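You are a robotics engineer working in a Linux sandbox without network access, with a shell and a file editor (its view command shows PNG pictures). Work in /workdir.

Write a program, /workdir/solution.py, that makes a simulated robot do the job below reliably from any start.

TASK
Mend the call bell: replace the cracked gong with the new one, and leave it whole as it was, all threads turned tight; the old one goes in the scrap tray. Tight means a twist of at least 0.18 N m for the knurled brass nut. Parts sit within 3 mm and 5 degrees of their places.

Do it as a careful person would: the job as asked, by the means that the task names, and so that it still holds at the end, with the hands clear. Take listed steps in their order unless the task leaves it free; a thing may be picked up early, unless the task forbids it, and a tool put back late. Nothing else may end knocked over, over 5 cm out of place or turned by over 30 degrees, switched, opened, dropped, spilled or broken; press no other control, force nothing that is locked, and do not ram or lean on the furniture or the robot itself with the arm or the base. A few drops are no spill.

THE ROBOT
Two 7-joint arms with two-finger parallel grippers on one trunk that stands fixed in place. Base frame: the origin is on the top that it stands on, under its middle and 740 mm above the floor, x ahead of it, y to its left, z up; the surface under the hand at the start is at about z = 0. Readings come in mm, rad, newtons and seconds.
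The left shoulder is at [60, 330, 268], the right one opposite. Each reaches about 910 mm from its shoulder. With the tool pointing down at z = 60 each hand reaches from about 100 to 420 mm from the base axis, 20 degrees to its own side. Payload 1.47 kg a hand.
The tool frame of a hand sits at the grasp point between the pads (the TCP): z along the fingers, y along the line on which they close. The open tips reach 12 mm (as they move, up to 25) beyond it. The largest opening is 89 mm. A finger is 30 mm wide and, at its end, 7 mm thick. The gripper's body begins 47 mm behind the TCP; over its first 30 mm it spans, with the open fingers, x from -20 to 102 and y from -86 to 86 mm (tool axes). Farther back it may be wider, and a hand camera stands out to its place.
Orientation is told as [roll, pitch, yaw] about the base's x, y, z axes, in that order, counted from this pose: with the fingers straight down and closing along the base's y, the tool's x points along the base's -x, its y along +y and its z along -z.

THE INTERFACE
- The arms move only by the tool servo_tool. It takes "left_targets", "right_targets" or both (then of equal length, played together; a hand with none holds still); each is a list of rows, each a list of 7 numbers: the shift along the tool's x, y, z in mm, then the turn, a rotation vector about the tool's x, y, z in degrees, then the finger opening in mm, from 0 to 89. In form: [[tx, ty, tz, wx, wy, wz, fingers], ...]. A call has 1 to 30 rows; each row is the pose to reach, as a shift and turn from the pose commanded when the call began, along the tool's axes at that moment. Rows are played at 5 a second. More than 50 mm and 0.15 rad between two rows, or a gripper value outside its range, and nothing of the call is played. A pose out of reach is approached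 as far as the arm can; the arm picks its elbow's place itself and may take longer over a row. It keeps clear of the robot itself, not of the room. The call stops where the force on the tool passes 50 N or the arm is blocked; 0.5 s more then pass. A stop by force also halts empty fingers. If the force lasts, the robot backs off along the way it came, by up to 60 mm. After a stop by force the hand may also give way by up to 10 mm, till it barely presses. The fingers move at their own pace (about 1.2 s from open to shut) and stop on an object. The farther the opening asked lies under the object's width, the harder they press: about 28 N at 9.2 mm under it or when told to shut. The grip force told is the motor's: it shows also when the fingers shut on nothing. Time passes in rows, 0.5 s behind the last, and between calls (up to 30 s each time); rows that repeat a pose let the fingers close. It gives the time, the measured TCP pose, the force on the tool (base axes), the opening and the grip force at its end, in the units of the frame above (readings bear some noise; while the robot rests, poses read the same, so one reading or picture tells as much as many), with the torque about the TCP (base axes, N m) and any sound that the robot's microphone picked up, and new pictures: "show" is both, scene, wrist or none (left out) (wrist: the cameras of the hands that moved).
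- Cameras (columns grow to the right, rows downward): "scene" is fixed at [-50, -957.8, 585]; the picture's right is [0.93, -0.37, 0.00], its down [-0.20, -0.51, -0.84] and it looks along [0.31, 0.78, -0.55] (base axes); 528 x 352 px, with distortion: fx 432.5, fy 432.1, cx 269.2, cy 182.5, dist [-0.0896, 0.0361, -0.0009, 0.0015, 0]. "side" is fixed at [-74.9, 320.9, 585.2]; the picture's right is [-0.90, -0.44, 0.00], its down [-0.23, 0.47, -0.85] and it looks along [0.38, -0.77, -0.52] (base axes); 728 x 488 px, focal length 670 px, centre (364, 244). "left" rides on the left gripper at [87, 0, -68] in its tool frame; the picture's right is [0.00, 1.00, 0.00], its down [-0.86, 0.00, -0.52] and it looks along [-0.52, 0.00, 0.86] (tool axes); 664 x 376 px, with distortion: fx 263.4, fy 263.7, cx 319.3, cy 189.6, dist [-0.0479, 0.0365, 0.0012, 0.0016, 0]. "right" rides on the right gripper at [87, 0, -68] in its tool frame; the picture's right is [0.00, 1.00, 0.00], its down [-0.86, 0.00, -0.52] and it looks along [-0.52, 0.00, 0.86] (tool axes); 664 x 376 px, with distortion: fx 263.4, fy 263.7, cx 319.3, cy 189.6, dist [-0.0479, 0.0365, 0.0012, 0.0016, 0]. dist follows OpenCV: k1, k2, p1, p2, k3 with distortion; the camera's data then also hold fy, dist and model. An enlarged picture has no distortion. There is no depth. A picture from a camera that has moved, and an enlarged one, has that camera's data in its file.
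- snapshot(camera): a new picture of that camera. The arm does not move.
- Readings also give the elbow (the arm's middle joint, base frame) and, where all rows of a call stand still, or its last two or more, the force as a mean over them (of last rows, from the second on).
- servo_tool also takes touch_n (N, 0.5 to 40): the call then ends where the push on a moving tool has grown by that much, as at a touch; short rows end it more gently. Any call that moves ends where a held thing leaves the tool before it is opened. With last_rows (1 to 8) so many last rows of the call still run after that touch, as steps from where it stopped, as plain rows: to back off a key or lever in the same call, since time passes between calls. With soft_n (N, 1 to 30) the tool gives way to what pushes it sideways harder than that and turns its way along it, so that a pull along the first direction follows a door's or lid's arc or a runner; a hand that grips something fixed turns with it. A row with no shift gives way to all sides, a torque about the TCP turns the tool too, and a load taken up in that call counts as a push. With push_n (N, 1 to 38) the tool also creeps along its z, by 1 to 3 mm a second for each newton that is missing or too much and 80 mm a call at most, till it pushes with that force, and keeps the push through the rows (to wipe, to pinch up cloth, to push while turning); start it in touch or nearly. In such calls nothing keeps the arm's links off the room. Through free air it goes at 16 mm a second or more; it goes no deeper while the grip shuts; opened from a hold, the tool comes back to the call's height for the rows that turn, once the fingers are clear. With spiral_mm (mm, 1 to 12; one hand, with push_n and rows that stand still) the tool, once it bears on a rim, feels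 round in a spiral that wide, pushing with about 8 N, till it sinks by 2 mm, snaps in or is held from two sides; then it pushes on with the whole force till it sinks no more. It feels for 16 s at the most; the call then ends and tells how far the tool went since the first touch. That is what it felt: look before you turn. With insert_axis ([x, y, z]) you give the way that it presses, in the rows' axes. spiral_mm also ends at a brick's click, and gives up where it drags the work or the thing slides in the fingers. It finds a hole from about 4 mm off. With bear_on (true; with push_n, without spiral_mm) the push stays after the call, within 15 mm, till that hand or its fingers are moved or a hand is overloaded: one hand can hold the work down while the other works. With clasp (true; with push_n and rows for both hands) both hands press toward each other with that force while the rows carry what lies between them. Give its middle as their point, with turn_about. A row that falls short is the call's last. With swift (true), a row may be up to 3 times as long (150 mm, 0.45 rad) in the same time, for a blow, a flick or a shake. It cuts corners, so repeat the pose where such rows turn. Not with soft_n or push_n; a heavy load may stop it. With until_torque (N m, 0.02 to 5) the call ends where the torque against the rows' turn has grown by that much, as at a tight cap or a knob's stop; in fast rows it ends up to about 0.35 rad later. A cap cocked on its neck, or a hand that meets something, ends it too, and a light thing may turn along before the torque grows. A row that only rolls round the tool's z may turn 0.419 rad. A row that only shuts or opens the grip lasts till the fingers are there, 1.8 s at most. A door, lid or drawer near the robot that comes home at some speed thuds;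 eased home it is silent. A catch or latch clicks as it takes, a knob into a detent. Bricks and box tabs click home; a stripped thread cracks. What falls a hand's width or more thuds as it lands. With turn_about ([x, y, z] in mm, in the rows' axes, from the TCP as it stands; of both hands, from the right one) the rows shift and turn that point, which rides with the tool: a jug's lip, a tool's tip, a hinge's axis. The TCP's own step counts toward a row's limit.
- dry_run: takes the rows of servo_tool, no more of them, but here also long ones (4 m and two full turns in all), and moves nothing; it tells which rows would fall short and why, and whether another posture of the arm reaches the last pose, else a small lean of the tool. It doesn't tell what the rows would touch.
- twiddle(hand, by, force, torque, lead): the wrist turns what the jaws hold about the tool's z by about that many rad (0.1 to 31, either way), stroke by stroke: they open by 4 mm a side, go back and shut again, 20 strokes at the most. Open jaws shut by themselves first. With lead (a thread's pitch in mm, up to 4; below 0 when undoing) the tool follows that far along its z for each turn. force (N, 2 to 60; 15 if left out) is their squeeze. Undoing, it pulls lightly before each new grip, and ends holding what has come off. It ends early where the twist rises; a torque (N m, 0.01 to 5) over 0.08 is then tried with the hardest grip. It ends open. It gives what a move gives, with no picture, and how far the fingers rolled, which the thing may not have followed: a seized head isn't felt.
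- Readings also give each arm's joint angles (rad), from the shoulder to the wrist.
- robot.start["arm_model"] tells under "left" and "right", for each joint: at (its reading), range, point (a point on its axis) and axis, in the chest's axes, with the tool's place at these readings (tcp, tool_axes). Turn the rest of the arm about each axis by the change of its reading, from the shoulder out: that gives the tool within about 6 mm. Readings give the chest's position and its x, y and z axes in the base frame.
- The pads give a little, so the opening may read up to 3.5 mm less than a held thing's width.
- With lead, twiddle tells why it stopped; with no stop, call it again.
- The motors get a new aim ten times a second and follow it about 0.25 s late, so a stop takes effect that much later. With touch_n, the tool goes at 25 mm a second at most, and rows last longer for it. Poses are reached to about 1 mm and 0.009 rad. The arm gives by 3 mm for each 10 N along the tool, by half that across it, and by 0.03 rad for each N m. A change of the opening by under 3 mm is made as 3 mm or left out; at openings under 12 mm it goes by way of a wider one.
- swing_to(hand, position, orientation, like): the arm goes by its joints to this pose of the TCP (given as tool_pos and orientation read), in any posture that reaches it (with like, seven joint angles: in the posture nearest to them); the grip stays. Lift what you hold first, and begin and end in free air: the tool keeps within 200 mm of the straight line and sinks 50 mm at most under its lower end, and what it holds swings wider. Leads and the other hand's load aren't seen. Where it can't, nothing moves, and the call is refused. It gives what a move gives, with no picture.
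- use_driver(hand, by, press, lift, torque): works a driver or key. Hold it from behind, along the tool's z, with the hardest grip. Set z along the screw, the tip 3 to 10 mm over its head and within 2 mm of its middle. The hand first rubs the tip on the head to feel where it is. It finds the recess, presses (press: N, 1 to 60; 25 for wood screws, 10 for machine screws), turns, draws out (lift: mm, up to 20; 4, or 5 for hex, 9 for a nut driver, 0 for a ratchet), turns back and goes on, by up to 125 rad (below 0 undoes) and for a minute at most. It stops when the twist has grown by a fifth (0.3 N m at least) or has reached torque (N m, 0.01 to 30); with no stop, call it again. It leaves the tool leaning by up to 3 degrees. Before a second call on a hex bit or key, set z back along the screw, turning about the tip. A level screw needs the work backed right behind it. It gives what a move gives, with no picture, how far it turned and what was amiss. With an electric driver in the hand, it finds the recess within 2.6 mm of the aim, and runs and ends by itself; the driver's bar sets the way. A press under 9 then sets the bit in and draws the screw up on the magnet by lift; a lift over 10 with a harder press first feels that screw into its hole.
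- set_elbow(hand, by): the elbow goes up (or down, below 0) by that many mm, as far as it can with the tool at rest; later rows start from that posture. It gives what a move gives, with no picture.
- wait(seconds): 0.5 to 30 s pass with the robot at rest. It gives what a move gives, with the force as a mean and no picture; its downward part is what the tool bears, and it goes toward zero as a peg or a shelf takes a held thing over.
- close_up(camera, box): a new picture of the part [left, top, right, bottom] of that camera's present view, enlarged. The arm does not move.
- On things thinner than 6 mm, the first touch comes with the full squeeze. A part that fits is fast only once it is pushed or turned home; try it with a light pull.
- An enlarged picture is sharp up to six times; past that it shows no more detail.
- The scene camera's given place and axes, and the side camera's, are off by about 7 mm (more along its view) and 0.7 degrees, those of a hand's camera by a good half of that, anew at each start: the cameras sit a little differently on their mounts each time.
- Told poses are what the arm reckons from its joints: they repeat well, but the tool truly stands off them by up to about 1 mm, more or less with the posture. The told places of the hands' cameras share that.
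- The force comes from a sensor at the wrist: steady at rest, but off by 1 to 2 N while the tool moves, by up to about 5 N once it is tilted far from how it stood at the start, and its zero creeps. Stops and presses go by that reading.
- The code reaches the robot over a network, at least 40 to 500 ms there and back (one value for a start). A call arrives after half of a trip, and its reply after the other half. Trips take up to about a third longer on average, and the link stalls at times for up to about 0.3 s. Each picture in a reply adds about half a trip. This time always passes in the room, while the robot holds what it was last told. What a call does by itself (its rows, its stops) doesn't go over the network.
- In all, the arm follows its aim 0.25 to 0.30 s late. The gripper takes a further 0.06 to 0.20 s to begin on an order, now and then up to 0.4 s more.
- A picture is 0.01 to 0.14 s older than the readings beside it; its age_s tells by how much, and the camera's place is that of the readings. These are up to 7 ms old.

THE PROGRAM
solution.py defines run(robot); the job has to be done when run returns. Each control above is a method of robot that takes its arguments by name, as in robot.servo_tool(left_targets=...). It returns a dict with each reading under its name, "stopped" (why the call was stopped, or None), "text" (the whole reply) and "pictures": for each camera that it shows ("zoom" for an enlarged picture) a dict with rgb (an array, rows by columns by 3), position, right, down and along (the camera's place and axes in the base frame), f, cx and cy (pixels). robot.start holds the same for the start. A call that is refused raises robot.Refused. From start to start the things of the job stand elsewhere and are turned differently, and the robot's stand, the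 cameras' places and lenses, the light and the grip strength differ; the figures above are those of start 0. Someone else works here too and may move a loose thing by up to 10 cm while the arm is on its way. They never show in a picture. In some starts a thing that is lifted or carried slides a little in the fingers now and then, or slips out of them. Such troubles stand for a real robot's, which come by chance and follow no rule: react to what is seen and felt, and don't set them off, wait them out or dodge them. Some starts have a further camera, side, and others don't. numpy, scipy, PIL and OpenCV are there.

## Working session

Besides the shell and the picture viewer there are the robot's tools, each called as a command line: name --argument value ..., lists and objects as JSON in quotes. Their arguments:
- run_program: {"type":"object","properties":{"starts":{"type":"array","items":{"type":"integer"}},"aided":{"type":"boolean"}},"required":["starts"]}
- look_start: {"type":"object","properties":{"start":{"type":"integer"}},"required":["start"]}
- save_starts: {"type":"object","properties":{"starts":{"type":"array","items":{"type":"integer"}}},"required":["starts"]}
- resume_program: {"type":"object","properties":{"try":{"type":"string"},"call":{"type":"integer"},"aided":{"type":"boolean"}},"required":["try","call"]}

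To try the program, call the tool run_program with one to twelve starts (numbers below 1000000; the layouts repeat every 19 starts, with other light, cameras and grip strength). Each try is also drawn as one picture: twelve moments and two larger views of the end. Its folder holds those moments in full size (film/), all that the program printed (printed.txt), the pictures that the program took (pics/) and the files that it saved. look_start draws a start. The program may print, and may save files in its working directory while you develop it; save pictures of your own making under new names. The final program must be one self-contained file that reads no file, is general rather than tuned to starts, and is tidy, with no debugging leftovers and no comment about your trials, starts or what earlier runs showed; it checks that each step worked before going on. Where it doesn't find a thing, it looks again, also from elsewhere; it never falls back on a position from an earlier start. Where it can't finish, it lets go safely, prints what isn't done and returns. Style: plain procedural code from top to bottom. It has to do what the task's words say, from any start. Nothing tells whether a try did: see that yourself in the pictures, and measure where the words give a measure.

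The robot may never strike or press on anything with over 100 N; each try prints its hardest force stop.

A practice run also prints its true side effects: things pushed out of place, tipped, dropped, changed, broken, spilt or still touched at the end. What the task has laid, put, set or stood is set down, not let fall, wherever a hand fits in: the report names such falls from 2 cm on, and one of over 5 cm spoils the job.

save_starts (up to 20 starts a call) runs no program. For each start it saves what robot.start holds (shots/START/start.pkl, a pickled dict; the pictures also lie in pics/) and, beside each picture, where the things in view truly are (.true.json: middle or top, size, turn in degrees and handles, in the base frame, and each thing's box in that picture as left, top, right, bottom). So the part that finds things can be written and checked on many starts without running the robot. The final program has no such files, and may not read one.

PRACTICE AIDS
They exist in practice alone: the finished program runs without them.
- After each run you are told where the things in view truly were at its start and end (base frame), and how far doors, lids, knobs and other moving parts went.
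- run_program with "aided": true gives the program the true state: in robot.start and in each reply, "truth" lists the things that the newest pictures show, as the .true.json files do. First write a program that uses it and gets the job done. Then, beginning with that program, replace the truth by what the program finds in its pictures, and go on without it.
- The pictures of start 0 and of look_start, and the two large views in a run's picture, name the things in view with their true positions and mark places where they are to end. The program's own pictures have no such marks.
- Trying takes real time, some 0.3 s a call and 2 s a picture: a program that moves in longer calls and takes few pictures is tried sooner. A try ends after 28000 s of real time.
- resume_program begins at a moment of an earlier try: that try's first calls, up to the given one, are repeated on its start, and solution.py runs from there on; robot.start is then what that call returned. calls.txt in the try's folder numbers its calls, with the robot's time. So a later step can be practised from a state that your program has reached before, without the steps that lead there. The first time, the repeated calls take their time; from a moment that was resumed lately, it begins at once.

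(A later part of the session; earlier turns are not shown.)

```bash
cd /workdir && wc -l dev/m_*.py && cat dev/m_motion.py
```

```text
  856 dev/m_job.py
  303 dev/m_motion.py
  266 dev/m_vision.py
 1425 total
"""Mend the call bell: exchange its cracked gong for the new one.

The arm on the bell's side (the worker) handles the parts. The other arm (the holder) presses
the base on the table while the cap is pulled and while the nut is loosened or tightened.

Lengths are in mm and angles in degrees. A pose is (x, y, z, azimuth, tilt): the azimuth is the
side on which the hand's camera stands, counted on as the wrist winds, and the tilt swings the
fingers from straight down toward that side. A part's pose is that of the middle of its
underside (its foot), with the azimuth and tilt of a hand that would stand square over it.
"""
import heapq

import cv2
import numpy as np
from scipy import ndimage
from scipy.optimize import least_squares
from scipy.spatial import cKDTree
from scipy.spatial.transform import Rotation

# Outlines of the round parts, as (radius, height over the foot).
SHAPES = {
    "base": [(47.8, 6.0), (47.8, 9.0)],
    "gong": [(28.8, 0.0), (28.8, 8.4), (28.4, 12.0), (27.3, 15.5), (25.6, 18.7), (23.2, 21.5),
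             (20.4, 23.6), (17.2, 25.1), (12.0, 26.0)],
    "collar": [(10.7, 0.0), (10.7, 9.0)],
    "nut": [(12.7, 0.0), (12.7, 10.0)],
    "cap": [(9.05, 0.0), (9.05, 10.3), (7.5, 12.5)],
    "gong bore": [(4.2, 26.0)],
    "collar bore": [(4.2, 9.0)],
    "nut bore": [(4.2, 10.0)],
    "cap bore": [(2.1, 0.0)],
    "post": [(38.0, 11.0), (26.0, 16.0), (14.0, 19.0), (7.0, 28.0), (7.0, 36.0), (7.0, 44.0),
             (4.0, 52.0), (4.0, 59.0), (4.0, 66.0), (2.0, 73.0), (2.0, 79.0)],
}
# seat: height of the foot in the whole bell; width: what the fingers read when they hold it.
PARTS = {
    "cap": dict(shape="cap", colour="cream", seat=70.8, width=18.0, height=12.5),
    "nut": dict(shape="nut", colour="brass", seat=56.0, width=25.3, height=10.0),
    "collar": dict(shape="collar", colour="red", seat=47.0, width=21.3, height=9.0),
    "cracked gong": dict(shape="gong", colour="dark", seat=21.0, width=57.7, height=26.0),
    "new gong": dict(shape="gong", colour="brass", seat=21.0, width=57.7, height=26.0),
}
REVERSIBLE = ("collar", "nut")
PLUNGER_TOP = 79.0
THREAD_START = 63.3
THREAD_PITCH = 1.25
TRAY_FLOOR, TRAY_RIM = 4.0, 30.0
FINGER_PLAY = 16.0
TRAVEL_Z = 130.0
CARRY_Z = 66.0
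ROLL_LIMIT = 150
HOLD_TILT, HOLD_OPENING = 67.0, 66.0
TWIST_AIM, TWIST_FIRM, TWIST_LEAST = 0.275, 0.235, 0.185

UP = np.array([0.0, 0.0, 1.0])


# ---------------------------------------------------------------- geometry and readings

def need(condition, trouble):
    if not condition:
        raise RuntimeError(trouble)


def wrap(degrees):
    return (degrees + 180.0) % 360.0 - 180.0


def heading(degrees):
    return np.array([np.cos(np.radians(degrees)), np.sin(np.radians(degrees))])


def bearing(vector):
    return np.degrees(np.arctan2(vector[1], vector[0]))


def apart(a, b):
    """Distance between two places, seen from above."""
    return np.hypot(a[0] - b[0], a[1] - b[1])


def raised(pose, height):
    return np.array([pose[0], pose[1], max(pose[2], height), pose[3], pose[4]])


def attitude(azimuth, tilt):
    """The tool's axes, as columns."""
    out = np.append(heading(azimuth), 0.0)
    cos, sin = heading(tilt)
    x, z = out * cos + UP * sin, out * sin - UP * cos
    return np.column_stack([x, np.cross(z, x), z])


def solid(shape, pose, spacing=8.0):
    """Points on the rings of a round part."""
    ring = heading(np.arange(0, 360, spacing)).T
    points = np.vstack([np.column_stack([radius * ring, np.full(len(ring), -height)])
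                        for radius, height in SHAPES[shape]])
    return pose[:3] + points @ attitude(*pose[3:]).T


def on_axis(pose, height):
    """The point on a part's axis at that height over its foot."""
    return pose[:3] - height * attitude(*pose[3:])[:, 2]


def upright(place, height):
    return np.array([place[0], place[1], height, 0.0, 0.0])


def tip_length(opening):
    """How far the finger tips reach beyond the TCP."""
    return np.interp(opening, [0, 18, 24, 40, 56, 62, 75, 89],
                     [24.8, 25.7, 25.7, 24.9, 22.5, 21.0, 17.8, 12.8])


def outward(hand):
    return 1 if hand == "left" else -1


def shoulder(job, hand):
    return np.array(job["arms"][hand]["point"][0][:2], float)


def arm_bearing(job, hand, place):
    return bearing(place[:2] - shoulder(job, hand))


def reading(job, hand, name):
    return np.array(job["now"][f"{hand}_{name}"], float)


def tool_axes(job, hand):
    turn = Rotation.from_euler("xyz", reading(job, hand, "orientation"))
    return turn.as_matrix() @ np.diag([-1.0, 1.0, -1.0])


def pose_of(job, hand):
    place, axes = reading(job, hand, "tool_pos"), tool_axes(job, hand)
    joints = np.degrees(reading(job, hand, "joint angles"))
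    wound = arm_bearing(job, hand, place) + (joints[4] + joints[6]) * outward(hand)
    azimuth = wound + wrap(bearing([-axes[1, 1], axes[0, 1]]) - wound)
    return np.array([*place, azimuth, bearing([-axes[2, 2], axes[2, 0]])])


# ---------------------------------------------------------------- moving the arms

def call(job, control, **arguments):
    """Use a control, keep its readings and notice when the held part is gone."""
    reply = getattr(job["robot"], control)(**arguments)
    job["now"].update(reply)
    job["snapped"] |= "snap" in reply["text"]
    held = job["held"]
    if held and (f"({job['worker']} hand): the held thing left" in (reply["stopped"] or "")
                 or reading(job, job["worker"], "gripper_width") < 3):
        job["held"] = None
        job["last seen"][held["name"]] = reading(job, job["worker"], "tool_pos")
        need(False, f"the {held['name']} slipped out of the fingers")
    return reply


def route(job, hand, poses, step=40.0, turn=7.0):
    """Closely spaced poses that lead through the given ones, in arcs round the shoulder."""
    centre = shoulder(job, hand)
    knots = [np.array([apart(pose, centre), arm_bearing(job, hand, pose), *pose[2:]])
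             for pose in [pose_of(job, hand), *poses]]
    way = []
    for a, b in zip(knots, knots[1:]):
        d = b - a
        length = np.linalg.norm([d[0], np.radians(d[1]) * max(a[0], b[0]), d[2]])
        count = int(max(length / step, np.hypot(d[3], d[4]) / turn)) + 1
        way += [np.array([*(centre + radius * heading(angle)), *rest])
                for radius, angle, *rest in np.linspace(a, b, count + 1)[1:]]
    return way


def rows_for(job, hand, way):
    place, axes = reading(job, hand, "tool_pos"), tool_axes(job, hand)
    rows, turn = [], np.zeros(3)
    for pose in way:
        short = Rotation.from_matrix(axes.T @ attitude(*pose[3:])).as_rotvec(degrees=True)
        past_half = np.linalg.norm(short - turn) > 180
        turn = short * (1 - 360 / np.linalg.norm(short)) if past_half else short
        rows.append([float(v) for v in (*((pose[:3] - place) @ axes), *turn, job["opening"][hand])])
    return {hand + "_targets": rows}


def in_reach(job, hand, poses):
    way = route(job, hand, poses, step=150.0, turn=30.0)
    return "every row is in reach" in job["robot"].dry_run(**rows_for(job, hand, way))["text"]


def move(job, hand, poses, opening=None, step=40.0, pause=0, **options):
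    """Go through the poses; return why the move was stopped, if it was."""
    if opening is not None:
        job["opening"][hand] = opening
    way = route(job, hand, poses, step)
    way += way[-1:] * pause
    for first in range(0, len(way), 30):
        reply = call(job, "servo_tool", **rows_for(job, hand, way[first:first + 30]), **options)
        if reply["stopped"]:
            return reply["stopped"]
    return None


def go(job, hand, poses, opening=None, **options):
    """A move that has to arrive."""
    need(not move(job, hand, poses, opening, **options), f"the {hand} hand met something")
    need(np.linalg.norm(reading(job, hand, "tool_pos") - poses[-1][:3]) < 6,
         f"the {hand} hand fell short of its aim")


def settle(job, hand, pose):
    for _ in range(3):
        place = reading(job, hand, "tool_pos")
        if apart(place, pose) < 0.6 and abs(place[2] - pose[2]) < 1:
            return
        go(job, hand, [pose], step=5, pause=1, touch_n=6)


def nudge(job, hand, shift=(0, 0, 0), roll=0.0, rows=1, pause=2, **options):
    """Shift (base axes) and roll the commanded pose; return why that was stopped, if it was."""
    last = np.array([*(shift @ tool_axes(job, hand)), 0, 0, roll])
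    shares = [(row + 1) / rows for row in range(rows)] + [1.0] * pause
    targets = [[*(share * last).tolist(), float(job["opening"][hand])] for share in shares]
    return call(job, "servo_tool", **{hand + "_targets": targets}, **options)["stopped"]


def feel_to(job, hand, height, step, force):
    """Go straight up or down to that height; return whether a touch ended the move."""
    rise = height - reading(job, hand, "tool_pos")[2]
    rows = min(int(abs(rise) / step) + 1, 29)
    return bool(nudge(job, hand, rise * UP, rows=rows, pause=1, touch_n=force))


def set_fingers(job, hand, opening):
    job["opening"][hand] = min(float(opening), 89.0)
    nudge(job, hand, pause=1)
    return float(reading(job, hand, "gripper_width"))


def tool_at(job, hand, joints):
    """The TCP and the tool's axes at these joint angles."""
    model = job["arms"][hand]
    turn, shift = np.eye(3), np.array(job["now"]["chest position"], float)
    for at, point, axis, angle in zip(model["at"], model["point"], model["axis"], joints):
        link = Rotation.from_rotvec(np.multiply(axis, angle - at)).as_matrix()
        shift = shift + turn @ (point - link @ point)
        turn = turn @ link
    return shift + turn @ model["tcp"], turn @ np.transpose(model["tool_axes"])


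def posture_for(job, hand, pose, like):
    """Joint angles near the given ones that reach the pose."""
    axes = attitude(*pose[3:])

    def misfit(joints):
        place, found = tool_at(job, hand, joints)
        twist = Rotation.from_matrix(axes.T @ found).as_rotvec()
        return np.concatenate([place - pose[:3], 300 * twist,
                               (joints - like) * [0.3, 0.3, 3, 0.3, 1, 0.3, 1]])

    low, high = np.transpose(job["arms"][hand]["range"])
    return least_squares(misfit, like, bounds=(low + 0.05, high - 0.05)).x


def swing(job, hand, joints):
    place, axes = tool_at(job, hand, joints)
    angles = Rotation.from_matrix(axes @ np.diag([-1.0, 1.0, -1.0])).as_euler("xyz")
    reply = call(job, "swing_to", hand=hand, position=place.tolist(), orientation=angles.tolist(),
                 like=[float(angle) for angle in joints])
    need(not reply["stopped"], f"the {hand} arm met something")


def rest_pose(job, hand, angle):
    return np.array([*(shoulder(job, hand) + 235 * heading(angle)), 340, angle, 0])


def make_room(job, place):
    """Turn the resting holder outward till the worker can get to that place."""
    hand = job["holder"]
    if job["way back"] or apart(pose_of(job, hand), place) > 215:
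        return
    angle = arm_bearing(job, hand, pose_of(job, hand))
    while apart(rest_pose(job, hand, angle), place) < 220:
        angle += 5 * outward(hand)
    go(job, hand, [rest_pose(job, hand, angle)])


def high_way(job, pose):
    return [raised(pose_of(job, job["worker"]), TRAVEL_Z), raised(pose, TRAVEL_Z), np.array(pose)]


def travel(job, pose, opening=None):
    """Take the worker to a pose, over all that is on the table; a part is carried low."""
    hand = job["worker"]
    make_room(job, pose)
    here, way = pose_of(job, hand), high_way(job, pose)
    if job["held"] and max(abs(here[4]), abs(pose[4])) < 18:
        berth = PARTS[job["held"]["name"]]["width"] / 2 + 25
        way = [raised(point, max(PLUNGER_TOP + 38 - max(apart(point, job["bell"]) - berth, 0), CARRY_Z))
               for point in [here, *route(job, hand, [pose], step=25.0, turn=6.5)]] + way[-1:]
    go(job, hand, way, opening, pause=2)
```

```bash
cd /workdir && sed -n 1,440p dev/m_job.py
```

```text
# ---------------------------------------------------------------- room for the hands

def hand_points(opening, spacing=13.0):
    """Points that fill the fingers, the gripper, its camera and the wrist (tool axes)."""
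    half, tip = opening / 2, tip_length(opening)
    boxes = [(-15, 15, half, half + 7, tip - 16, tip), (-15, 15, half, half + 14, tip - 45, tip - 16),
             (-15, 15, half, half + 42, -70, tip - 48), (-22, 22, 0, 50, -85, -47),
             (-37, 37, 0, 50, -150, -88), (-58, -30, 0, 20, -130, -87), (40, 102, 0, 14, -92, -55),
             (-45, 45, 0, 45, -290, -160)]
    points = np.vstack([
        np.stack(np.meshgrid(*[np.linspace(low, high, int((high - low) / spacing) + 2)
                               for low, high in np.reshape(box, (3, 2))]), axis=3).reshape(-1, 3)
        for box in boxes])
    return np.vstack([points, points * [1, -1, 1]])


def in_tray(job, places, margin):
    """Whether the places lie within the tray's rim, by that margin."""
    sides = np.diff(job["tray"][:3], axis=0)
    lengths = np.linalg.norm(sides, axis=1)
    offsets = np.abs((places[..., :2] - job["tray"].mean(axis=0)) @ sides.T) / lengths
    return np.all(offsets < lengths / 2 - margin, axis=-1)


def map_clutter(job, views):
    """Points for all that is neither bare table nor part of the job; the wider, the higher."""
    points = ground(job["bell"], 480, 5.0, 0.0)
    bare = np.any([sample(colours(view)["table"], project(view, points)) > 0.5 for view in views], axis=0)
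    bare |= np.linalg.norm(points[..., :2] - job["bell"], axis=2) < 62
    bare |= np.linalg.norm(points - job["loose"]["new gong"][:3], axis=2) < 42
    bare |= in_tray(job, points, -15)
    height = 11.0 * ndimage.distance_transform_edt(~bare)
    return np.vstack([points[(height > z) & (height < z + 65)] + z * UP for z in range(2, 260, 10)])


def obstacles(job, loose, extra=()):
    """A search tree of the clutter, the tray, the loose parts named and further points."""
    rim = np.linspace(job["tray"], np.roll(job["tray"], 1, axis=0), 30).reshape(-1, 2)
    points = [job["clutter"], *extra]
    points += [np.column_stack([rim, np.full(len(rim), z)]) for z in np.linspace(2, TRAY_RIM, 5)]
    points += [solid(PARTS[name]["shape"], job["loose"][name]) for name in loose]
    return cKDTree(np.vstack(points))


def bell_points(job):
    shapes = [("base", 0), ("post", 0)] + [(PARTS[name]["shape"], z) for name, z in job["post"].items()]
    return np.vstack([solid(shape, upright(job["bell"], z)) for shape, z in shapes])


def clearance(tree, points, pose):
    """The room round points that ride with the hand; the more of them touch, the less."""
    gaps, _ = tree.query(pose[:3] + points @ attitude(*pose[3:]).T, distance_upper_bound=30)
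    return min(gaps.min(), 30) - 0.05 * np.sum(gaps < 4)


def setback(job, pose):
    """A cost for each earlier try near this pose that did not work."""
    return 25 * sum(np.all(np.abs(pose - tried) < [12, 12, 12, 14, 6]) for tried in job["tried"])


def best_pose(job, options, tree, points, wish, least):
    """The reachable one of (cost, pose) with the lowest cost; too little room adds to that."""
    hand = job["worker"]
    queue = [(cost + setback(job, pose), index, False) for index, (cost, pose) in enumerate(options)]
    heapq.heapify(queue)
    asked = 0
    while queue and asked < 60:
        cost, index, roomy = heapq.heappop(queue)
        pose = options[index][1]
        if roomy:
            make_room(job, pose)
            if in_reach(job, hand, high_way(job, pose)):
                print("CHOSE", round(cost, 1), pose.round(1), round(clearance(tree, points, pose), 1))  # DEV
                return pose
            asked += 1
            continue
        angle, fingers = arm_bearing(job, hand, pose), attitude(*pose[3:])[:2, 2]
        cramped = apart(pose[:2] - 250 * fingers, shoulder(job, hand)) < 212
        wrist_straight = fingers @ heading(angle) > 0.43
        if not cramped and not wrist_straight and abs(pose[3] - angle) < ROLL_LIMIT + 10:
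            room = clearance(tree, points, pose)
            if room > least:
                heapq.heappush(queue, (cost + max(wish - room, 0) + (12 / room) ** 2, index, True))
    need(False, "the hand finds no room within reach")


def azimuths_at(job, place, spacing=15):
    """The azimuths that the worker's wrist allows over a place."""
    return arm_bearing(job, job["worker"], place) + np.arange(-ROLL_LIMIT, ROLL_LIMIT + 1, spacing)


# ---------------------------------------------------------------- looking for things

def wide_view(job):
    hand = job["worker"]
    return view_of(job["robot"].snapshot(camera=hand)["pictures"][hand], job["mount"])


def close_view(job, point, radius):
    """An enlarged view from the worker's camera of all within that radius of a point."""
    hand, start = job["worker"], {"now": job["robot"].start}
    view = view_of(start["now"]["pictures"][hand], job["mount"])
    in_tool = (point - reading(job, hand, "tool_pos")) @ tool_axes(job, hand)
    as_at_start = reading(start, hand, "tool_pos") + tool_axes(start, hand) @ in_tool
    size = np.array(view["tone"].shape[1::-1])
    half = np.clip(radius * scale_at(view, as_at_start), 32, size[1] / 2)
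    middle = np.clip(project(view, as_at_start), half, size - half)
    box = [int(v) for v in (*(middle - half), *(middle + half))]
    return view_of(job["robot"].close_up(camera=hand, box=box)["pictures"]["zoom"], job["mount"])


def lookouts(job, place, height=280):
    """Take the worker's camera to high places on several sides of a place, one after another."""
    hand = job["worker"]
    centre = shoulder(job, hand)
    angle = np.clip(arm_bearing(job, hand, place) * outward(hand), -55, 100) * outward(hand)
    over = centre + np.clip(apart(place, centre), 215, 330) * heading(angle)
    side = 1 if pose_of(job, hand)[3] > angle else -1
    for rise, roll, tilt in ((0, 110 * side, 0), (40, 0, 25), (0, -110 * side, 0)):
        travel(job, [*over, height + rise, angle + roll, tilt], 89)
        yield


def find_bell(job):
    """Find the bell with all cameras, draw the arms in and give each its role."""
    robot = job["robot"]
    views = [view_of(picture, job["mount"]) for picture in robot.start["pictures"].values()]
    for angle in (None, 10, 60):
        for hand in ("left", "right"):
            pose = pose_of(job, hand)
            rest = rest_pose(job, hand, angle * outward(hand) if angle else arm_bearing(job, hand, pose))
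            go(job, hand, [raised(pose, rest[2]), rest + [0, 0, 0, 0, 20]], 89, pause=1)
            views.append(view_of(robot.snapshot(camera=hand)["pictures"][hand], job["mount"]))
            go(job, hand, [rest], HOLD_OPENING)
        job["bell"] = spot_bell(views, [300, 0], 750)
        if job["bell"] is not None:
            job["worker"], job["holder"] = ("right", "left") if job["bell"][1] < 0 else ("left", "right")
            return
    need(False, "the bell is not in sight")


def respot_bell(job, view):
    """Find the bell anew in a wide view, or else from the lookouts."""
    place = spot_bell([view], job["bell"], 170)
    if place is None:
        place = spot_bell([wide_view(job) for _ in lookouts(job, job["bell"])], job["bell"], 300)
    need(place is not None, "the bell is not in sight")
    job["bell"] = place


def check_bell(job, share):
    """Measure the bell's place from where the worker is; return whether it was seen there."""
    view = close_view(job, np.append(job["bell"], 30.0), 68)
    seen = trace(view, "base", upright(job["bell"], 0), 9)
    print("BELL", seen["pose"][:2].round(2), round(seen["share"], 2), round(seen["swell"], 2))  # DEV
    if seen["share"] < share or abs(seen["swell"]) > 1:
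        return False
    job["bell"] = seen["pose"][:2]
    return True


def hover_over_bell(job, azimuth, opening=None):
    for _ in range(3):
        travel(job, [*job["bell"], TRAVEL_Z, azimuth, 0], opening)
        if check_bell(job, 0.5):
            return
        respot_bell(job, wide_view(job))
    need(False, "the bell's outline is unclear")


def find_tray(job):
    for place in (job["tray"].mean(axis=0), job["bell"]):
        for _ in lookouts(job, place):
            corners = spot_tray(wide_view(job), place, 400)
            if corners is not None:
                job["tray"] = corners
                return
    need(False, "the scrap tray is not in sight")


def search_places(job, first):
    """A place, and then places all round the worker's shoulder."""
    hand = job["worker"]
    return [first] + [shoulder(job, hand) + 330 * heading(angle * outward(hand)) for angle in (0, -55, 70)]


def locate(job, name):
    """Search for a part, on the table and on the bell, and note how it lies."""
    part = PARTS[name]
    refuted = [pose for pose in job["loose"].values()]
    for place in search_places(job, job["last seen"].get(name, job["bell"])):
        views = [wide_view(job) for _ in lookouts(job, place)]
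        patches = (spot(views, part["shape"], part["colour"], place, 480, crowded=0.4)
                   + spot(views, part["shape"], part["colour"], job["bell"], 45 + part["width"],
                          np.arange(17.0, 90, 10), crowded=0.9))
        print("PATCHES", [(round(s, 2), p.round().tolist()) for s, p in sorted(patches, key=lambda p: -p[0])[:5]])  # DEV
        patches.append((1.5, np.append(job["bell"], part["seat"] + part["height"] / 2)))
        for _, point in sorted(patches, key=lambda patch: -patch[0])[:5]:
            if any(np.linalg.norm(point - other[:3]) < 14 for other in refuted):
                continue
            close = [close_view(job, point, part["width"] / 2 + 26) for _ in lookouts(job, point, 190)]
            pose = fit_lie(close, name, point)
            if pose is None:
                refuted.append(point)
                continue
            floor = TRAY_FLOOR if in_tray(job, pose, 10) else 0.0
            gap = solid(part["shape"], pose)[:, 2].min() - floor
            if gap < 5 or (pose[4] % 90 == 0 and apart(pose, job["bell"]) > 50 and gap < 10):
                pose[2] -= gap
            if apart(pose, job["bell"]) < 9 and pose[4] < 15:
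                job["post"][name] = pose[2]
            else:
                job["loose"][name] = pose
            return
    need(False, f"the {name} is not in sight")


def see_loose(job, name, reach):
    """Measure a loose part's place anew; forget it, and return False, if it is not there."""
    part, pose = PARTS[name], job["loose"].pop(name)
    view = close_view(job, on_axis(pose, part["height"] / 2), part["width"] / 2 + reach + 10)
    seen = trace(view, part["shape"], pose, reach)
    print("SEEN", name, seen["pose"].round(2), round(seen["share"], 2), round(seen["swell"], 2))  # DEV
    job["last seen"][name] = pose
    if seen["share"] > 0.55 and abs(seen["swell"]) < 0.9:
        job["loose"][name] = seen["pose"]
    return name in job["loose"]


def see_on_post(job, name):
    """Measure the top part's height on the post; forget it, and return False, if it is not there."""
    part, pose = PARTS[name], upright(job["bell"], job["post"].pop(name))
    view = close_view(job, on_axis(pose, part["height"] / 2), part["width"] / 2 + 16)
    facing = np.append(heading(pose_of(job, job["worker"])[3]), 0)
    seen = trace(view, part["shape"], pose, 6, normal=facing)
    print("POST", name, (seen["pose"] - upright(job["bell"], part["seat"]))[:3].round(2), round(seen["share"], 2), round(seen["swell"], 2))  # DEV
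    job["last seen"][name] = pose
    if seen["share"] > 0.4 and abs(seen["swell"]) < 0.9 and apart(seen["pose"], pose) < 3:
        job["post"][name] = seen["pose"][2]
    return name in job["post"]


def survey(job):
    """Calibrate the worker's camera on the bell, and map what stands round it."""
    wide, close = [], []
    job["mount"] = np.zeros(6)
    for _ in lookouts(job, job["bell"]):
        wide.append(wide_view(job))
        place = spot_bell(wide[-1:], job["bell"], 170)
        job["bell"] = job["bell"] if place is None else place
        close.append(close_view(job, np.append(job["bell"], 25.0), 68))
    angle = arm_bearing(job, job["worker"], job["bell"])
    side = 1 if pose_of(job, job["worker"])[3] > angle else -1
    for roll in (120, 0, -120):
        travel(job, [*job["bell"], 140, angle + roll * side, 0])
        respot_bell(job, wide_view(job))
        close.append(close_view(job, np.append(job["bell"], 25.0), 68))
    job["mount"], job["bell"] = calibrate(close, job["bell"])
    wide = [remounted(view, job["mount"]) for view in wide]
    for place in search_places(job, job["bell"])[1:] + [None]:
        trays = [spot_tray(view, job["bell"], 480) for view in wide]
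        trays = [corners for corners in trays if corners is not None]
        if trays:
            break
        need(place is not None, "the scrap tray is not in sight")
        wide += [wide_view(job) for _ in lookouts(job, place)]
    job["tray"] = max(trays, key=lambda corners: cv2.contourArea(corners.astype(np.float32)))
    gongs = spot(wide, "gong", "brass", job["bell"], 450, heights=(10.0,))
    if gongs and gongs[0][0] > 1.2:
        job["loose"]["new gong"] = upright(gongs[0][1], 0)
    else:
        locate(job, "new gong")
    job["clutter"] = map_clutter(job, wide)
    print("SURVEY", job["mount"].round(2), job["bell"].round(2), job["loose"], [round(g[0], 2) for g in gongs[:3]], job["tray"].mean(axis=0))  # DEV


# ---------------------------------------------------------------- holding the base down

def holding_pose(job, lane, back, height):
    """The holder lying toward the bell, its lower finger corners that far before the post."""
    corner = np.append(job["bell"] - back * heading(lane), height)
    tcp = corner + attitude(lane, HOLD_TILT) @ [15, 0, -tip_length(HOLD_OPENING)]
    return np.array([*tcp, lane, HOLD_TILT])


def lane_room(job, lane, loose):
    tree, points = obstacles(job, loose), hand_points(HOLD_OPENING, 9.0)
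    return [min(clearance(tree, points, holding_pose(job, azimuth, back, height))
                for back, height in ((10, 11), (20, 11), (45, 35))) for azimuth in lane]


def choose_lane(job, loose):
    """Choose the way along which the holder comes to the bell; return the room that it has."""
    holder, skews = job["holder"], np.arange(18, 55, 3)
    lanes = arm_bearing(job, holder, job["bell"]) - skews * outward(holder)
    rooms = lane_room(job, lanes, loose)
    costs = [setback(job, holding_pose(job, lane, 0, 0)) / 5 for lane in lanes]
    best = np.argmax(np.minimum(rooms, 14) - 0.05 * np.abs(skews - 27) - costs)
    angle = arm_bearing(job, job["worker"], job["bell"])
    job["lane"] = lanes[best]
    job["azimuth"] = angle + np.clip(wrap(lanes[best] - angle), -ROLL_LIMIT, ROLL_LIMIT)
    print("LANE", np.round(rooms, 1).tolist(), skews[best], round(job["lane"]), round(job["azimuth"]))  # DEV
    return rooms[best]


def step_aside(job):
    travel(job, [*(job["bell"] + 60 * heading(job["lane"])), 200, job["azimuth"], 0])


def press_base(job, back, force):
    """Bear on the base by degrees; lift off, and return False, if the fingers lose their width."""
    hand = job["holder"]
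    idle = reading(job, hand, "force")
    target = holding_pose(job, job["lane"], back, 4)
    touched = move(job, hand, [target], step=1.0, touch_n=3)
    need(touched and pose_of(job, hand)[2] - target[2] < 13, "the holding hand missed the base")
    for count in range(14):
        push, width = reading(job, hand, "force") - idle, float(reading(job, hand, "gripper_width"))
        if abs(width - HOLD_OPENING - 1) > 5:
            break
        if push[2] > force - 1.5 and np.linalg.norm(push[:2]) < max(3, 0.5 * count):
            return True
        job["opening"][hand] = width + 0.3
        nudge(job, hand, [*(0.15 * push[:2]), np.clip(0.6 * (push[2] - force), -2.5, 2.5)], rows=4, pause=0)
    nudge(job, hand, 20 * UP, rows=3, pause=0)
    move(job, hand, [holding_pose(job, job["lane"], back, 22)], HOLD_OPENING + 8, pause=2)
    set_fingers(job, hand, HOLD_OPENING)
    return False


def hold_base(job, back, force):
    """Press the base on the table with the holder's fingers, one on each side of the gong."""
    hand = job["holder"]
    if job["way back"]:
        return
    choose_lane(job, job["loose"])
    hover_over_bell(job, job["azimuth"], 80)
    step_aside(job)
    lane = job["lane"]
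    job["tried"].append(holding_pose(job, lane, 0, 0))
    pan = -outward(hand) * np.radians(arm_bearing(job, hand, job["bell"]))
    low = posture_for(job, hand, holding_pose(job, lane, 60, 100),
                      np.array([pan, 0.3, 0, 2.2, 2.4, 0.7, -2.6]))
    # The wrist is turned over by its joints, high up: a straight move would swing the elbow out.
    for joints in ([low[0], -0.6, 0, 2.8, 0, 0.3, 0], [low[0], -0.6, 0, 2.8, low[4], 0.3, low[6]], low):
        job["way back"].append(reading(job, hand, "joint angles"))
        swing(job, hand, joints)
    need(check_bell(job, 0.35), "the bell has moved")
    go(job, hand, [holding_pose(job, lane, 50, 55)], HOLD_OPENING, step=15)
    go(job, hand, [holding_pose(job, lane, 45, 35), holding_pose(job, lane, back, 22)],
       step=5, pause=2, touch_n=6)
    need(any(press_base(job, back, force) for _ in range(4)), "the base is not held down")
    job["tried"].pop()


def release_base(job):
    hand = job["holder"]
    if not job["way back"]:
        return
    step_aside(job)
    pose = pose_of(job, hand)
    if pose[2] < 110:
        back = np.array([*-heading(pose[3]), 0, 0, 0])
        move(job, hand, [raised(pose, pose[2] + 25)], HOLD_OPENING + 6, step=5)
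        move(job, hand, [raised(pose + 35 * back, 70), raised(pose + 45 * back, 122)], step=15)
    while job["way back"]:
        swing(job, hand, job["way back"][-1])
        job["way back"].pop()


# ---------------------------------------------------------------- taking and setting down

def grasp_pose(name, lie, azimuth, tilt=0.0, aside=0.0):
    """The hand with its pads on a part's straight wall and its tips just clear of what is below."""
    part = PARTS[name]
    point = on_axis(lie, 5.0)
    point[2] = max(solid(part["shape"], lie, 30.0)[:, 2].min(), point[2] - 9)
    along = np.clip(aside - 0.75 * tilt, -10, 10)
    point[2] += 2.2 + 0.8 * (15 + along * np.sign(tilt)) * abs(heading(tilt)[1])
    return np.array([*(point - attitude(azimuth, tilt) @ [along, 0, tip_length(part["width"])]), azimuth, tilt])


def tilt_to_right(name, lie, azimuth, tilt):
    """The tilt of the hand that sets a part upright when it was taken at this azimuth and tilt."""
    righting = tilt - lie[4] * np.sign(heading(azimuth - lie[3])[0])
    return wrap(2 * righting) / 2 if name in (*REVERSIBLE, "cracked gong") else wrap(righting)


def setting_tilt(righting):
    """The tilt at which the hand lets a part go so that it tips upright, or else on its side."""
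    tilts = [righting + turn for turn in (0, -90, 90, -180, 180)]
    return next(np.clip(tilt, -36, 54) for tilt in tilts if -67 < tilt < 85)


def grasp_options(job, name):
    """Ways to take a loose part, as (cost, pose); a toppled one is best taken along its axis."""
    lie, here, options = job["loose"][name], pose_of(job, job["worker"]), []
    for azimuth in lie[3] + 15 * np.round((azimuths_at(job, lie) - lie[3]) / 15):
        askew = abs(heading(azimuth - lie[3])[1] * heading(lie[4])[1])
        for tilt in (0, -8, 8, -16, 16, -24, 24, -36, 36, 54):
            righting = tilt_to_right(name, lie, azimuth, tilt)
            setting = setting_tilt(righting)
            cost = 0.02 * abs(azimuth - here[3]) + 0.4 * abs(tilt) + 120 * min(askew, 0.5)
            cost += 30 * abs(round((righting - setting) / 90))
            options += [(cost + 0.4 * abs(aside) + 0.01 * aside * (setting - tilt),
                         grasp_pose(name, lie, azimuth, tilt, aside))
                        for aside in ((0, -14, 14) if abs(tilt) < 10 else (0,))]
    return options


def close_on(job, name, tolerance=2.5):
    width = set_fingers(job, job["worker"], 0)
    need(abs(width - PARTS[name]["width"]) < tolerance, f"the fingers did not close on the {name}")


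def note_held(job, name, lie):
    """Remember where the part is in the hand."""
    hand = job["worker"]
    pose = pose_of(job, hand)
    middle = (on_axis(lie, PARTS[name]["height"] / 2) - pose[:3]) @ tool_axes(job, hand) * [1, 0, 1]
    square = lie[4] == 0 and abs(pose[4]) < 3
    job["held"] = dict(name=name, middle=middle, square=square and abs(middle[0]) < 1.5,
                       tilt=0.0 if square else tilt_to_right(name, lie, *pose[3:]))
    job["loose"].pop(name, None)
    job["post"].pop(name, None)
    print("HELD", job["held"])  # DEV


def held_pose(job):
    hand, held = job["worker"], job["held"]
    pose = pose_of(job, hand) - [0, 0, 0, 0, held["tilt"]]
    pose[:3] += tool_axes(job, hand) @ held["middle"]
    return np.array([*on_axis(pose, -PARTS[held["name"]]["height"] / 2), *pose[3:]])


def lift(job):
    """Lift the held part straight up, near the post till it is over the plunger."""
    hand, name = job["worker"], job["held"]["name"]
```

```bash
cd /workdir && sed -n 440,860p dev/m_job.py
```

```text
    hand, name = job["worker"], job["held"]["name"]
    pose = pose_of(job, hand)
    near_post = apart(pose, job["bell"]) < PARTS[name]["width"] / 2 + 20
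    height = max(PLUNGER_TOP + 33, pose[2]) if near_post else pose[2] + 8
    need(not feel_to(job, hand, height, 5, 6), f"the {name} does not lift off")


def pick_up(job, name):
    """Take a loose part; return False, with the hand clear, if it is not where it was."""
    hand, part, lie = job["worker"], PARTS[name], job["loose"][name]
    opening = part["width"] + FINGER_PLAY
    tree = obstacles(job, set(job["loose"]) - {name}, [bell_points(job)])
    grasp = best_pose(job, grasp_options(job, name), tree, hand_points(opening), 12, 0.8) - lie
    job["tried"].append(lie + grasp)
    travel(job, raised(lie + grasp, max(TRAVEL_Z, (lie + grasp)[2] + 45)), opening)
    if not see_loose(job, name, 9):
        return False
    go(job, hand, [raised(job["loose"][name] + grasp, pose_of(job, hand)[2])])
    for over in (35, 0):
        pose = job["loose"][name] + grasp
        touched = move(job, hand, [raised(pose, pose[2] + over)], step=5, pause=2, touch_n=4)
        if touched or not see_loose(job, name, 4):
            feel_to(job, hand, pose_of(job, hand)[2] + 35, 5, 10)
            return False
    settle(job, hand, job["loose"][name] + grasp)
    close_on(job, name, 17 if lie[4] % 180 else 2.5)
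    note_held(job, name, job["loose"][name])
    lift(job)
    job["tried"].pop()
    return True


def placing_pose(job, place, floor, azimuth):
    """The hand that stands the held part on a level, upright or else on its side."""
    held, part = job["held"], PARTS[job["held"]["name"]]
    tilt = setting_tilt(held["tilt"])
    lie = np.array([0, 0, 0, azimuth, tilt - held["tilt"]])
    height = on_axis(lie, part["height"] / 2)[2] - solid(part["shape"], lie, 180.0)[:, 2].min()
    tcp = np.array([place[0], place[1], floor + height]) - attitude(azimuth, tilt) @ held["middle"]
    on_finger_tips = floor + np.abs(heading(tilt)) @ [tip_length(part["width"]), 15]
    return raised([*tcp, azimuth, tilt], on_finger_tips)


def let_go(job):
    """Open the fingers and draw the hand straight up."""
    hand = job["worker"]
    job["held"] = None
    width = reading(job, hand, "gripper_width")
    if width > job["opening"][hand] + 3:
        set_fingers(job, hand, width + 13)
    pose = pose_of(job, hand)
    go(job, hand, [raised(pose, TRAVEL_Z)], step=20, pause=2)


def set_down(job, pose, floor):
    """Lower the held part till it stands; return whether it is then seen standing upright."""
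    hand, name = job["worker"], job["held"]["name"]
    job["tried"].append(pose)
    travel(job, raised(pose, pose[2] + 38))
    touched = feel_to(job, hand, pose[2] + 10, 5, 3) or feel_to(job, hand, pose[2] - 8, 1.5, 2)
    need(touched and pose_of(job, hand)[2] - pose[2] < 12, f"the {name} came down on something else")
    lie = job["last seen"][name] = held_pose(job)
    if name == "new gong" and abs(lie[4]) > 45:
        # It would fall back on its dome, so it is rolled over its rim like a wheel.
        run_out = np.radians(lie[4] - 40 * np.sign(lie[4])) * PARTS[name]["width"] / 2
        press = dict(push_n=14, insert_axis=(-UP @ tool_axes(job, hand)).tolist())
        nudge(job, hand, rows=8, **press)
        nudge(job, hand, [*(run_out * heading(lie[3])), 0], rows=25, **press)
    let_go(job)
    job["tried"].pop()
    if abs(lie[4]) > 15:
        return False
    job["loose"][name] = upright(lie, floor)
    return see_loose(job, name, 7)


def park(job):
    """Set the held part on a free spot of the table near the bell."""
    hand, held = job["worker"], job["held"]
    part, here = PARTS[held["name"]], pose_of(job, hand)
    taken = [bell_points(job)]
    if held["name"] not in ("nut", "collar"):  # These are back on the post before the holder returns.
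        lane = holding_pose(job, job["lane"], 15, 12)
        taken.append(lane[:3] + hand_points(HOLD_OPENING) @ attitude(*lane[3:]).T)
    tree = obstacles(job, job["loose"], taken)
    tall = cKDTree(job["clutter"][job["clutter"][:, 2] > 40, :2])
    in_hand = (solid(part["shape"], held_pose(job)) - here[:3]) @ tool_axes(job, hand)
    points = np.vstack([hand_points(part["width"] + FINGER_PLAY), in_hand])
    stance = placing_pose(job, [0, 0], 0, 0)
    topples = abs(stance[4] - held["tilt"]) > 45
    options = []
    for distance in range(85, 240, 15):
        for angle in range(-100, 101, 10) if job["way back"] else range(0, 360, 10):
            place = job["bell"] + distance * heading(job["lane"] + angle)
            if apart(place, shoulder(job, hand)) < 222 or in_tray(job, place, 0):
                continue
            detour = 0.05 * (distance + apart(place, here)) + 0.3 * max(95 - tall.query(place)[0], 0)
            for azimuth in azimuths_at(job, place, 30):
                inward = abs(azimuth - arm_bearing(job, hand, place) + 90 * outward(hand)) < 1
                if (topples and not inward) or (job["way back"] and abs(wrap(azimuth - job["lane"])) > 45):
                    continue
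                pose = np.array([*(place + stance[0] * heading(azimuth)), stance[2], azimuth, stance[4]])
                options.append((detour + 0.06 * abs(azimuth - here[3]), pose))
    return set_down(job, best_pose(job, options, tree, points, 26, 6), 0.0)


# ---------------------------------------------------------------- taking the bell apart

def reach_on_post(job, name, azimuth):
    """Bring the open fingers round a part on the post."""
    hand = job["worker"]
    pose = grasp_pose(name, upright(job["bell"], job["post"][name]), azimuth)
    go(job, hand, [raised(pose, pose_of(job, hand)[2])], PARTS[name]["width"] + FINGER_PLAY, pause=2)
    go(job, hand, [pose], step=5, pause=2, touch_n=5)
    need(check_bell(job, 0.3) and apart(job["bell"], pose) < FINGER_PLAY / 2, "the bell has moved")
    settle(job, hand, np.array([*job["bell"], *pose[2:]]))


def grip_on_post(job, name, azimuth):
    """Close the fingers on a part on the post; return the wrist's force and twist before that."""
    hand = job["worker"]
    reach_on_post(job, name, azimuth)
    idle = reading(job, hand, "force"), reading(job, hand, "ft_torque")[2]
    close_on(job, name)
    return idle


def pull_cap(job):
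    hand = job["worker"]
    hold_base(job, 10, 18)
    hover_over_bell(job, job["azimuth"], PARTS["cap"]["width"] + FINGER_PLAY)
    idle, _ = grip_on_post(job, "cap", job["azimuth"])
    start, height = pose_of(job, hand)[2], job["post"]["cap"]
    for _ in range(12):
        nudge(job, hand, 2 * UP, rows=2)
        if pose_of(job, hand)[2] > start + 7:
            break
    need(reading(job, hand, "gripper_width") > 15, "the fingers slid off the cap")
    need(idle[2] - reading(job, hand, "force")[2] < 6, "the cap does not come off")
    note_held(job, "cap", upright(job["bell"], height + pose_of(job, hand)[2] - start))


def turn_nut(job, step, limit):
    """Turn the nut by one stroke or up to a twist; return the greatest twist on the way."""
    hand, greatest = job["worker"], 0.0
    _, idle = grip_on_post(job, "nut", job["azimuth"] + 18 * np.sign(step))
    for _ in range(36 // abs(step)):
        nudge(job, hand, roll=step, rows=2)
        greatest = max(greatest, np.sign(step) * (reading(job, hand, "ft_torque")[2] - idle))
        if greatest > limit:
            break
    set_fingers(job, hand, PARTS["nut"]["width"] + FINGER_PLAY)
    print("TWIST", round(greatest, 3))  # DEV
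    return greatest


def unscrew_nut(job):
    hand, opening = job["worker"], PARTS["nut"]["width"] + FINGER_PLAY
    if job["post"]["nut"] < THREAD_START - 2:
        hold_base(job, 20, 14)
        hover_over_bell(job, job["azimuth"], opening)
        need(any(turn_nut(job, -4, 0.6) < 0.1 for _ in range(6)), "the nut does not come loose")
        release_base(job)
        hover_over_bell(job, job["azimuth"], opening)
    reach_on_post(job, "nut", job["azimuth"])
    under_tcp = pose_of(job, hand)[2] - job["post"]["nut"]
    stopped = None
    while not stopped and pose_of(job, hand)[2] - under_tcp < THREAD_START + 5:
        stopped = call(job, "twiddle", hand=hand, by=-31, force=25, lead=-THREAD_PITCH)["stopped"]
    need("come off" in (stopped or ""), "the nut does not come off")
    close_on(job, "nut")
    note_held(job, "nut", upright(pose_of(job, hand), pose_of(job, hand)[2] - under_tcp))


def fetch(job, name):
    """Get a part into the hand, wherever it is."""
    for _ in range(4):
        if name in job["post"]:
            hover_over_bell(job, job["azimuth"], PARTS[name]["width"] + FINGER_PLAY)
            if not see_on_post(job, name):
                continue
            if job["post"][name] < PARTS[name]["seat"] + (3.5 if "gong" in name or name == "collar" else 1):
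                job["post"][name] = PARTS[name]["seat"]
            if name == "cap":
                pull_cap(job)
            elif name == "nut":
                unscrew_nut(job)
            else:
                grip_on_post(job, name, job["azimuth"])
                note_held(job, name, upright(job["bell"], job["post"][name]))
            job["held"]["square"] = False
            lift(job)
            return
        release_base(job)
        if name not in job["loose"]:
            locate(job, name)
        if name in job["loose"] and pick_up(job, name):
            return
    need(False, f"the {name} is not where it was seen")


def put_aside(job, name):
    """Stand a part upright on a free spot; one that lies wrongly takes several turns of the hand."""
    for _ in range(5):
        fetch(job, name)
        if park(job):
            return
    need(False, f"the {name} does not stand upright")


def clear_lane(job):
    """Move loose parts away if they leave the holder no way to the bell."""
    if choose_lane(job, job["loose"]) > 7:
        return
    room = choose_lane(job, [])
    for name in list(job["loose"]):
        if name != "cracked gong" and lane_room(job, [job["lane"]], [name])[0] < min(room, 7):
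            put_aside(job, name)


def scrap_gong(job):
    hand, name = job["worker"], "cracked gong"
    find_tray(job)
    fetch(job, name)
    middle = job["tray"].mean(axis=0)
    options = [(0.03 * abs(azimuth - pose_of(job, hand)[3]), placing_pose(job, middle, TRAY_FLOOR, azimuth))
               for azimuth in azimuths_at(job, middle)]
    tree = obstacles(job, job["loose"], [bell_points(job)])
    pose = best_pose(job, options, tree, hand_points(PARTS[name]["width"] + FINGER_PLAY), 10, 0.5)
    if not set_down(job, pose, TRAY_FLOOR):
        locate(job, name)
    find_tray(job)
    need(name in job["loose"] and in_tray(job, job["loose"][name], 26), "the cracked gong is not in the tray")


# ---------------------------------------------------------------- putting the bell together

def azimuth_over_bell(job):
    """The azimuth nearest to the worker's present one that its wrist allows over the bell."""
    allowed = azimuths_at(job, job["bell"])
    return np.clip(pose_of(job, job["worker"])[3], allowed[0], allowed[-1])


def held_square(job):
    """Whether the picture shows the held part where the fingers took it."""
    hand, held = job["worker"], job["held"]
    part, pose = PARTS[held["name"]], held_pose(job)
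    view = close_view(job, on_axis(pose, part["height"] / 2), part["width"] / 2 + 14)
    seen = trace(view, part["shape"], pose, 3)
    slide = (seen["pose"] - pose)[:3] @ tool_axes(job, hand)
    print("INHAND", held["name"], slide.round(2), round(seen["share"], 2), round(seen["swell"], 2))  # DEV
    if seen["share"] < 0.62 or np.linalg.norm(slide) > 1.8:
        return False
    held["middle"] = held["middle"] + slide * [0.5, 1, 0]
    return True


def thread_on(job, name, height, slack):
    """Take a part squarely and lower it over the post till its foot is at about that height."""
    hand = job["worker"]
    for _ in range(6):
        fetch(job, name)
        if job["held"]["square"]:
            break
        park(job)
    need(job["held"], f"the {name} cannot be taken squarely")
    azimuth = azimuth_over_bell(job)
    travel(job, placing_pose(job, job["bell"], PLUNGER_TOP + 12, azimuth))
    if not check_bell(job, 0.35):
        respot_bell(job, wide_view(job))
        need(False, "the bell has moved")
    need(held_square(job), f"the {name} has slid in the fingers")
    settle(job, hand, placing_pose(job, job["bell"], PLUNGER_TOP + 4, azimuth))
    target = placing_pose(job, job["bell"], height, azimuth)
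    for hop in range(12):
        feel_to(job, hand, target[2] - 4, 2, 3)
        print("LANDED", name, (pose_of(job, hand) - target)[:3].round(2))  # DEV
        if pose_of(job, hand)[2] < target[2] + slack:
            job["post"][name], job["held"] = height, None
            return
        aim = target[:2] + 0.45 * np.sqrt(hop) * heading(137.5 * hop)
        nudge(job, hand, 2.5 * UP, pause=0)
        nudge(job, hand, [*(aim - pose_of(job, hand)[:2]), 0.5])
    need(False, f"the {name} does not go down the post")


def seated(job, name, tolerance):
    """Let go of a part on the post; return whether it is then seen on its seat."""
    let_go(job)
    hover_over_bell(job, azimuth_over_bell(job), PARTS[name]["width"] + FINGER_PLAY)
    need(see_on_post(job, name), f"the {name} is not on the post")
    if abs(job["post"][name] - PARTS[name]["seat"]) > tolerance:
        return False
    job["post"][name] = PARTS[name]["seat"]
    return True


def fit_loose(job, name):
    thread_on(job, name, PARTS[name]["seat"], 6)
    need(seated(job, name, 3.5), f"the {name} is not on its seat")


def screw_nut(job):
    hand = job["worker"]
    thread_on(job, "nut", THREAD_START, 1.3)
    set_fingers(job, hand, PARTS["nut"]["width"] + FINGER_PLAY)
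    for _ in range(2):
        reach_on_post(job, "nut", azimuth_over_bell(job))
        left = (job["post"]["nut"] - PARTS["nut"]["seat"] + 1) / THREAD_PITCH * 2 * np.pi
        while left > 0.5:
            reply = call(job, "twiddle", hand=hand, by=min(left, 31), force=25, lead=THREAD_PITCH, torque=0.08)
            left = 0 if reply["stopped"] else left - max(float(reply["fingers rolled"]), 1)
        if seated(job, "nut", 1.5):
            return
    need(False, "the nut does not run down the thread")


def tighten_nut(job):
    clear_lane(job)
    hold_base(job, 20, 13)
    hover_over_bell(job, job["azimuth"], PARTS["nut"]["width"] + FINGER_PLAY)
    twists = []
    while len(twists) < 7 and sum(twist > TWIST_FIRM for twist in twists) < 2:
        twists.append(turn_nut(job, 3, TWIST_AIM))
    release_base(job)
    need(sorted(twists)[-2] > TWIST_LEAST, "the nut is not tight")


def fit_cap(job):
    """Set the cap on the plunger and press it home with the shut finger tips."""
    hand = job["worker"]
    job["snapped"] = False
    thread_on(job, "cap", PARTS["cap"]["seat"] + 1, 2)
    need(seated(job, "cap", 3), "the cap is not on the plunger")
    top = PARTS["cap"]["seat"] + PARTS["cap"]["height"] + tip_length(0)
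    set_fingers(job, hand, 0)
    settle(job, hand, np.array([*job["bell"], top + 7, pose_of(job, hand)[3], 0]))
    idle = reading(job, hand, "force")
    feel_to(job, hand, top - 2, 1, 4)
    for _ in range(15):
        push = reading(job, hand, "force") - idle
        if job["snapped"] or push[2] > 38 or pose_of(job, hand)[2] < top - 6:
            break
        nudge(job, hand, [*(0.12 * push[:2]), -1.5], rows=2)
    nudge(job, hand, 20 * UP, rows=3)
    need(seated(job, "cap", 1.5) and job["snapped"], "the cap does not snap home")


# ---------------------------------------------------------------- the job

def free_hands(job):
    """Put down what the worker holds and get both hands clear of the bell."""
    hand = job["worker"]
    if not hand:
        return
    if job["held"]:
        name = job["held"]["name"]
        if attempt(job, lift):
            attempt(job, park)
        if job["held"]:
            feel_to(job, hand, 20, 4, 3)
        job["loose"].pop(name, None)
        job["last seen"][name] = pose_of(job, hand)
    let_go(job)
    release_base(job)


def attempt(job, step, *arguments):
    """Do a step; return whether it worked."""
    try:
        step(job, *arguments)
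        return True
    except (RuntimeError, job["robot"].Refused) as trouble:
        print(f"Trouble: {trouble}.")
        dev_trouble(job)  # DEV
        return False


def withdraw(job):
    hand = job["worker"]
    if hand:
        travel(job, rest_pose(job, hand, arm_bearing(job, hand, job["bell"])))


def run(robot):
    job = {
        "robot": robot, "now": dict(robot.start), "arms": robot.start["arm_model"],
        "worker": None, "holder": None, "opening": {"left": 89, "right": 89}, "mount": np.zeros(6),
        "post": {name: part["seat"] for name, part in PARTS.items() if name != "new gong"},
        "loose": {}, "held": None, "last seen": {}, "tried": [], "way back": [], "snapped": False,
    }
    steps = [
        ("find the bell", find_bell),
        ("survey the table", survey),
        ("clear the way to the bell", clear_lane),
        ("take off the cap", put_aside, "cap"),
        ("take off the nut", put_aside, "nut"),
        ("take off the collar", put_aside, "collar"),
        ("put the cracked gong in the scrap tray", scrap_gong),
        ("fit the new gong", fit_loose, "new gong"),
        ("fit the collar", fit_loose, "collar"),
        ("screw on the nut", screw_nut),
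        ("tighten the nut", tighten_nut),
        ("press on the cap", fit_cap),
    ]
    for index, (_, *step) in enumerate(steps):
        if dev_step(job, index, step[0], step[1:]): continue  # DEV
        for _ in range(6):
            if attempt(job, *step):
                break
            attempt(job, free_hands)
        else:
            attempt(job, withdraw)
            print("Not done: " + "; ".join(left[0] for left in steps[index:]) + ".")
            return
    attempt(job, withdraw)
    print("The bell is mended and the cracked gong is in the scrap tray.")
```

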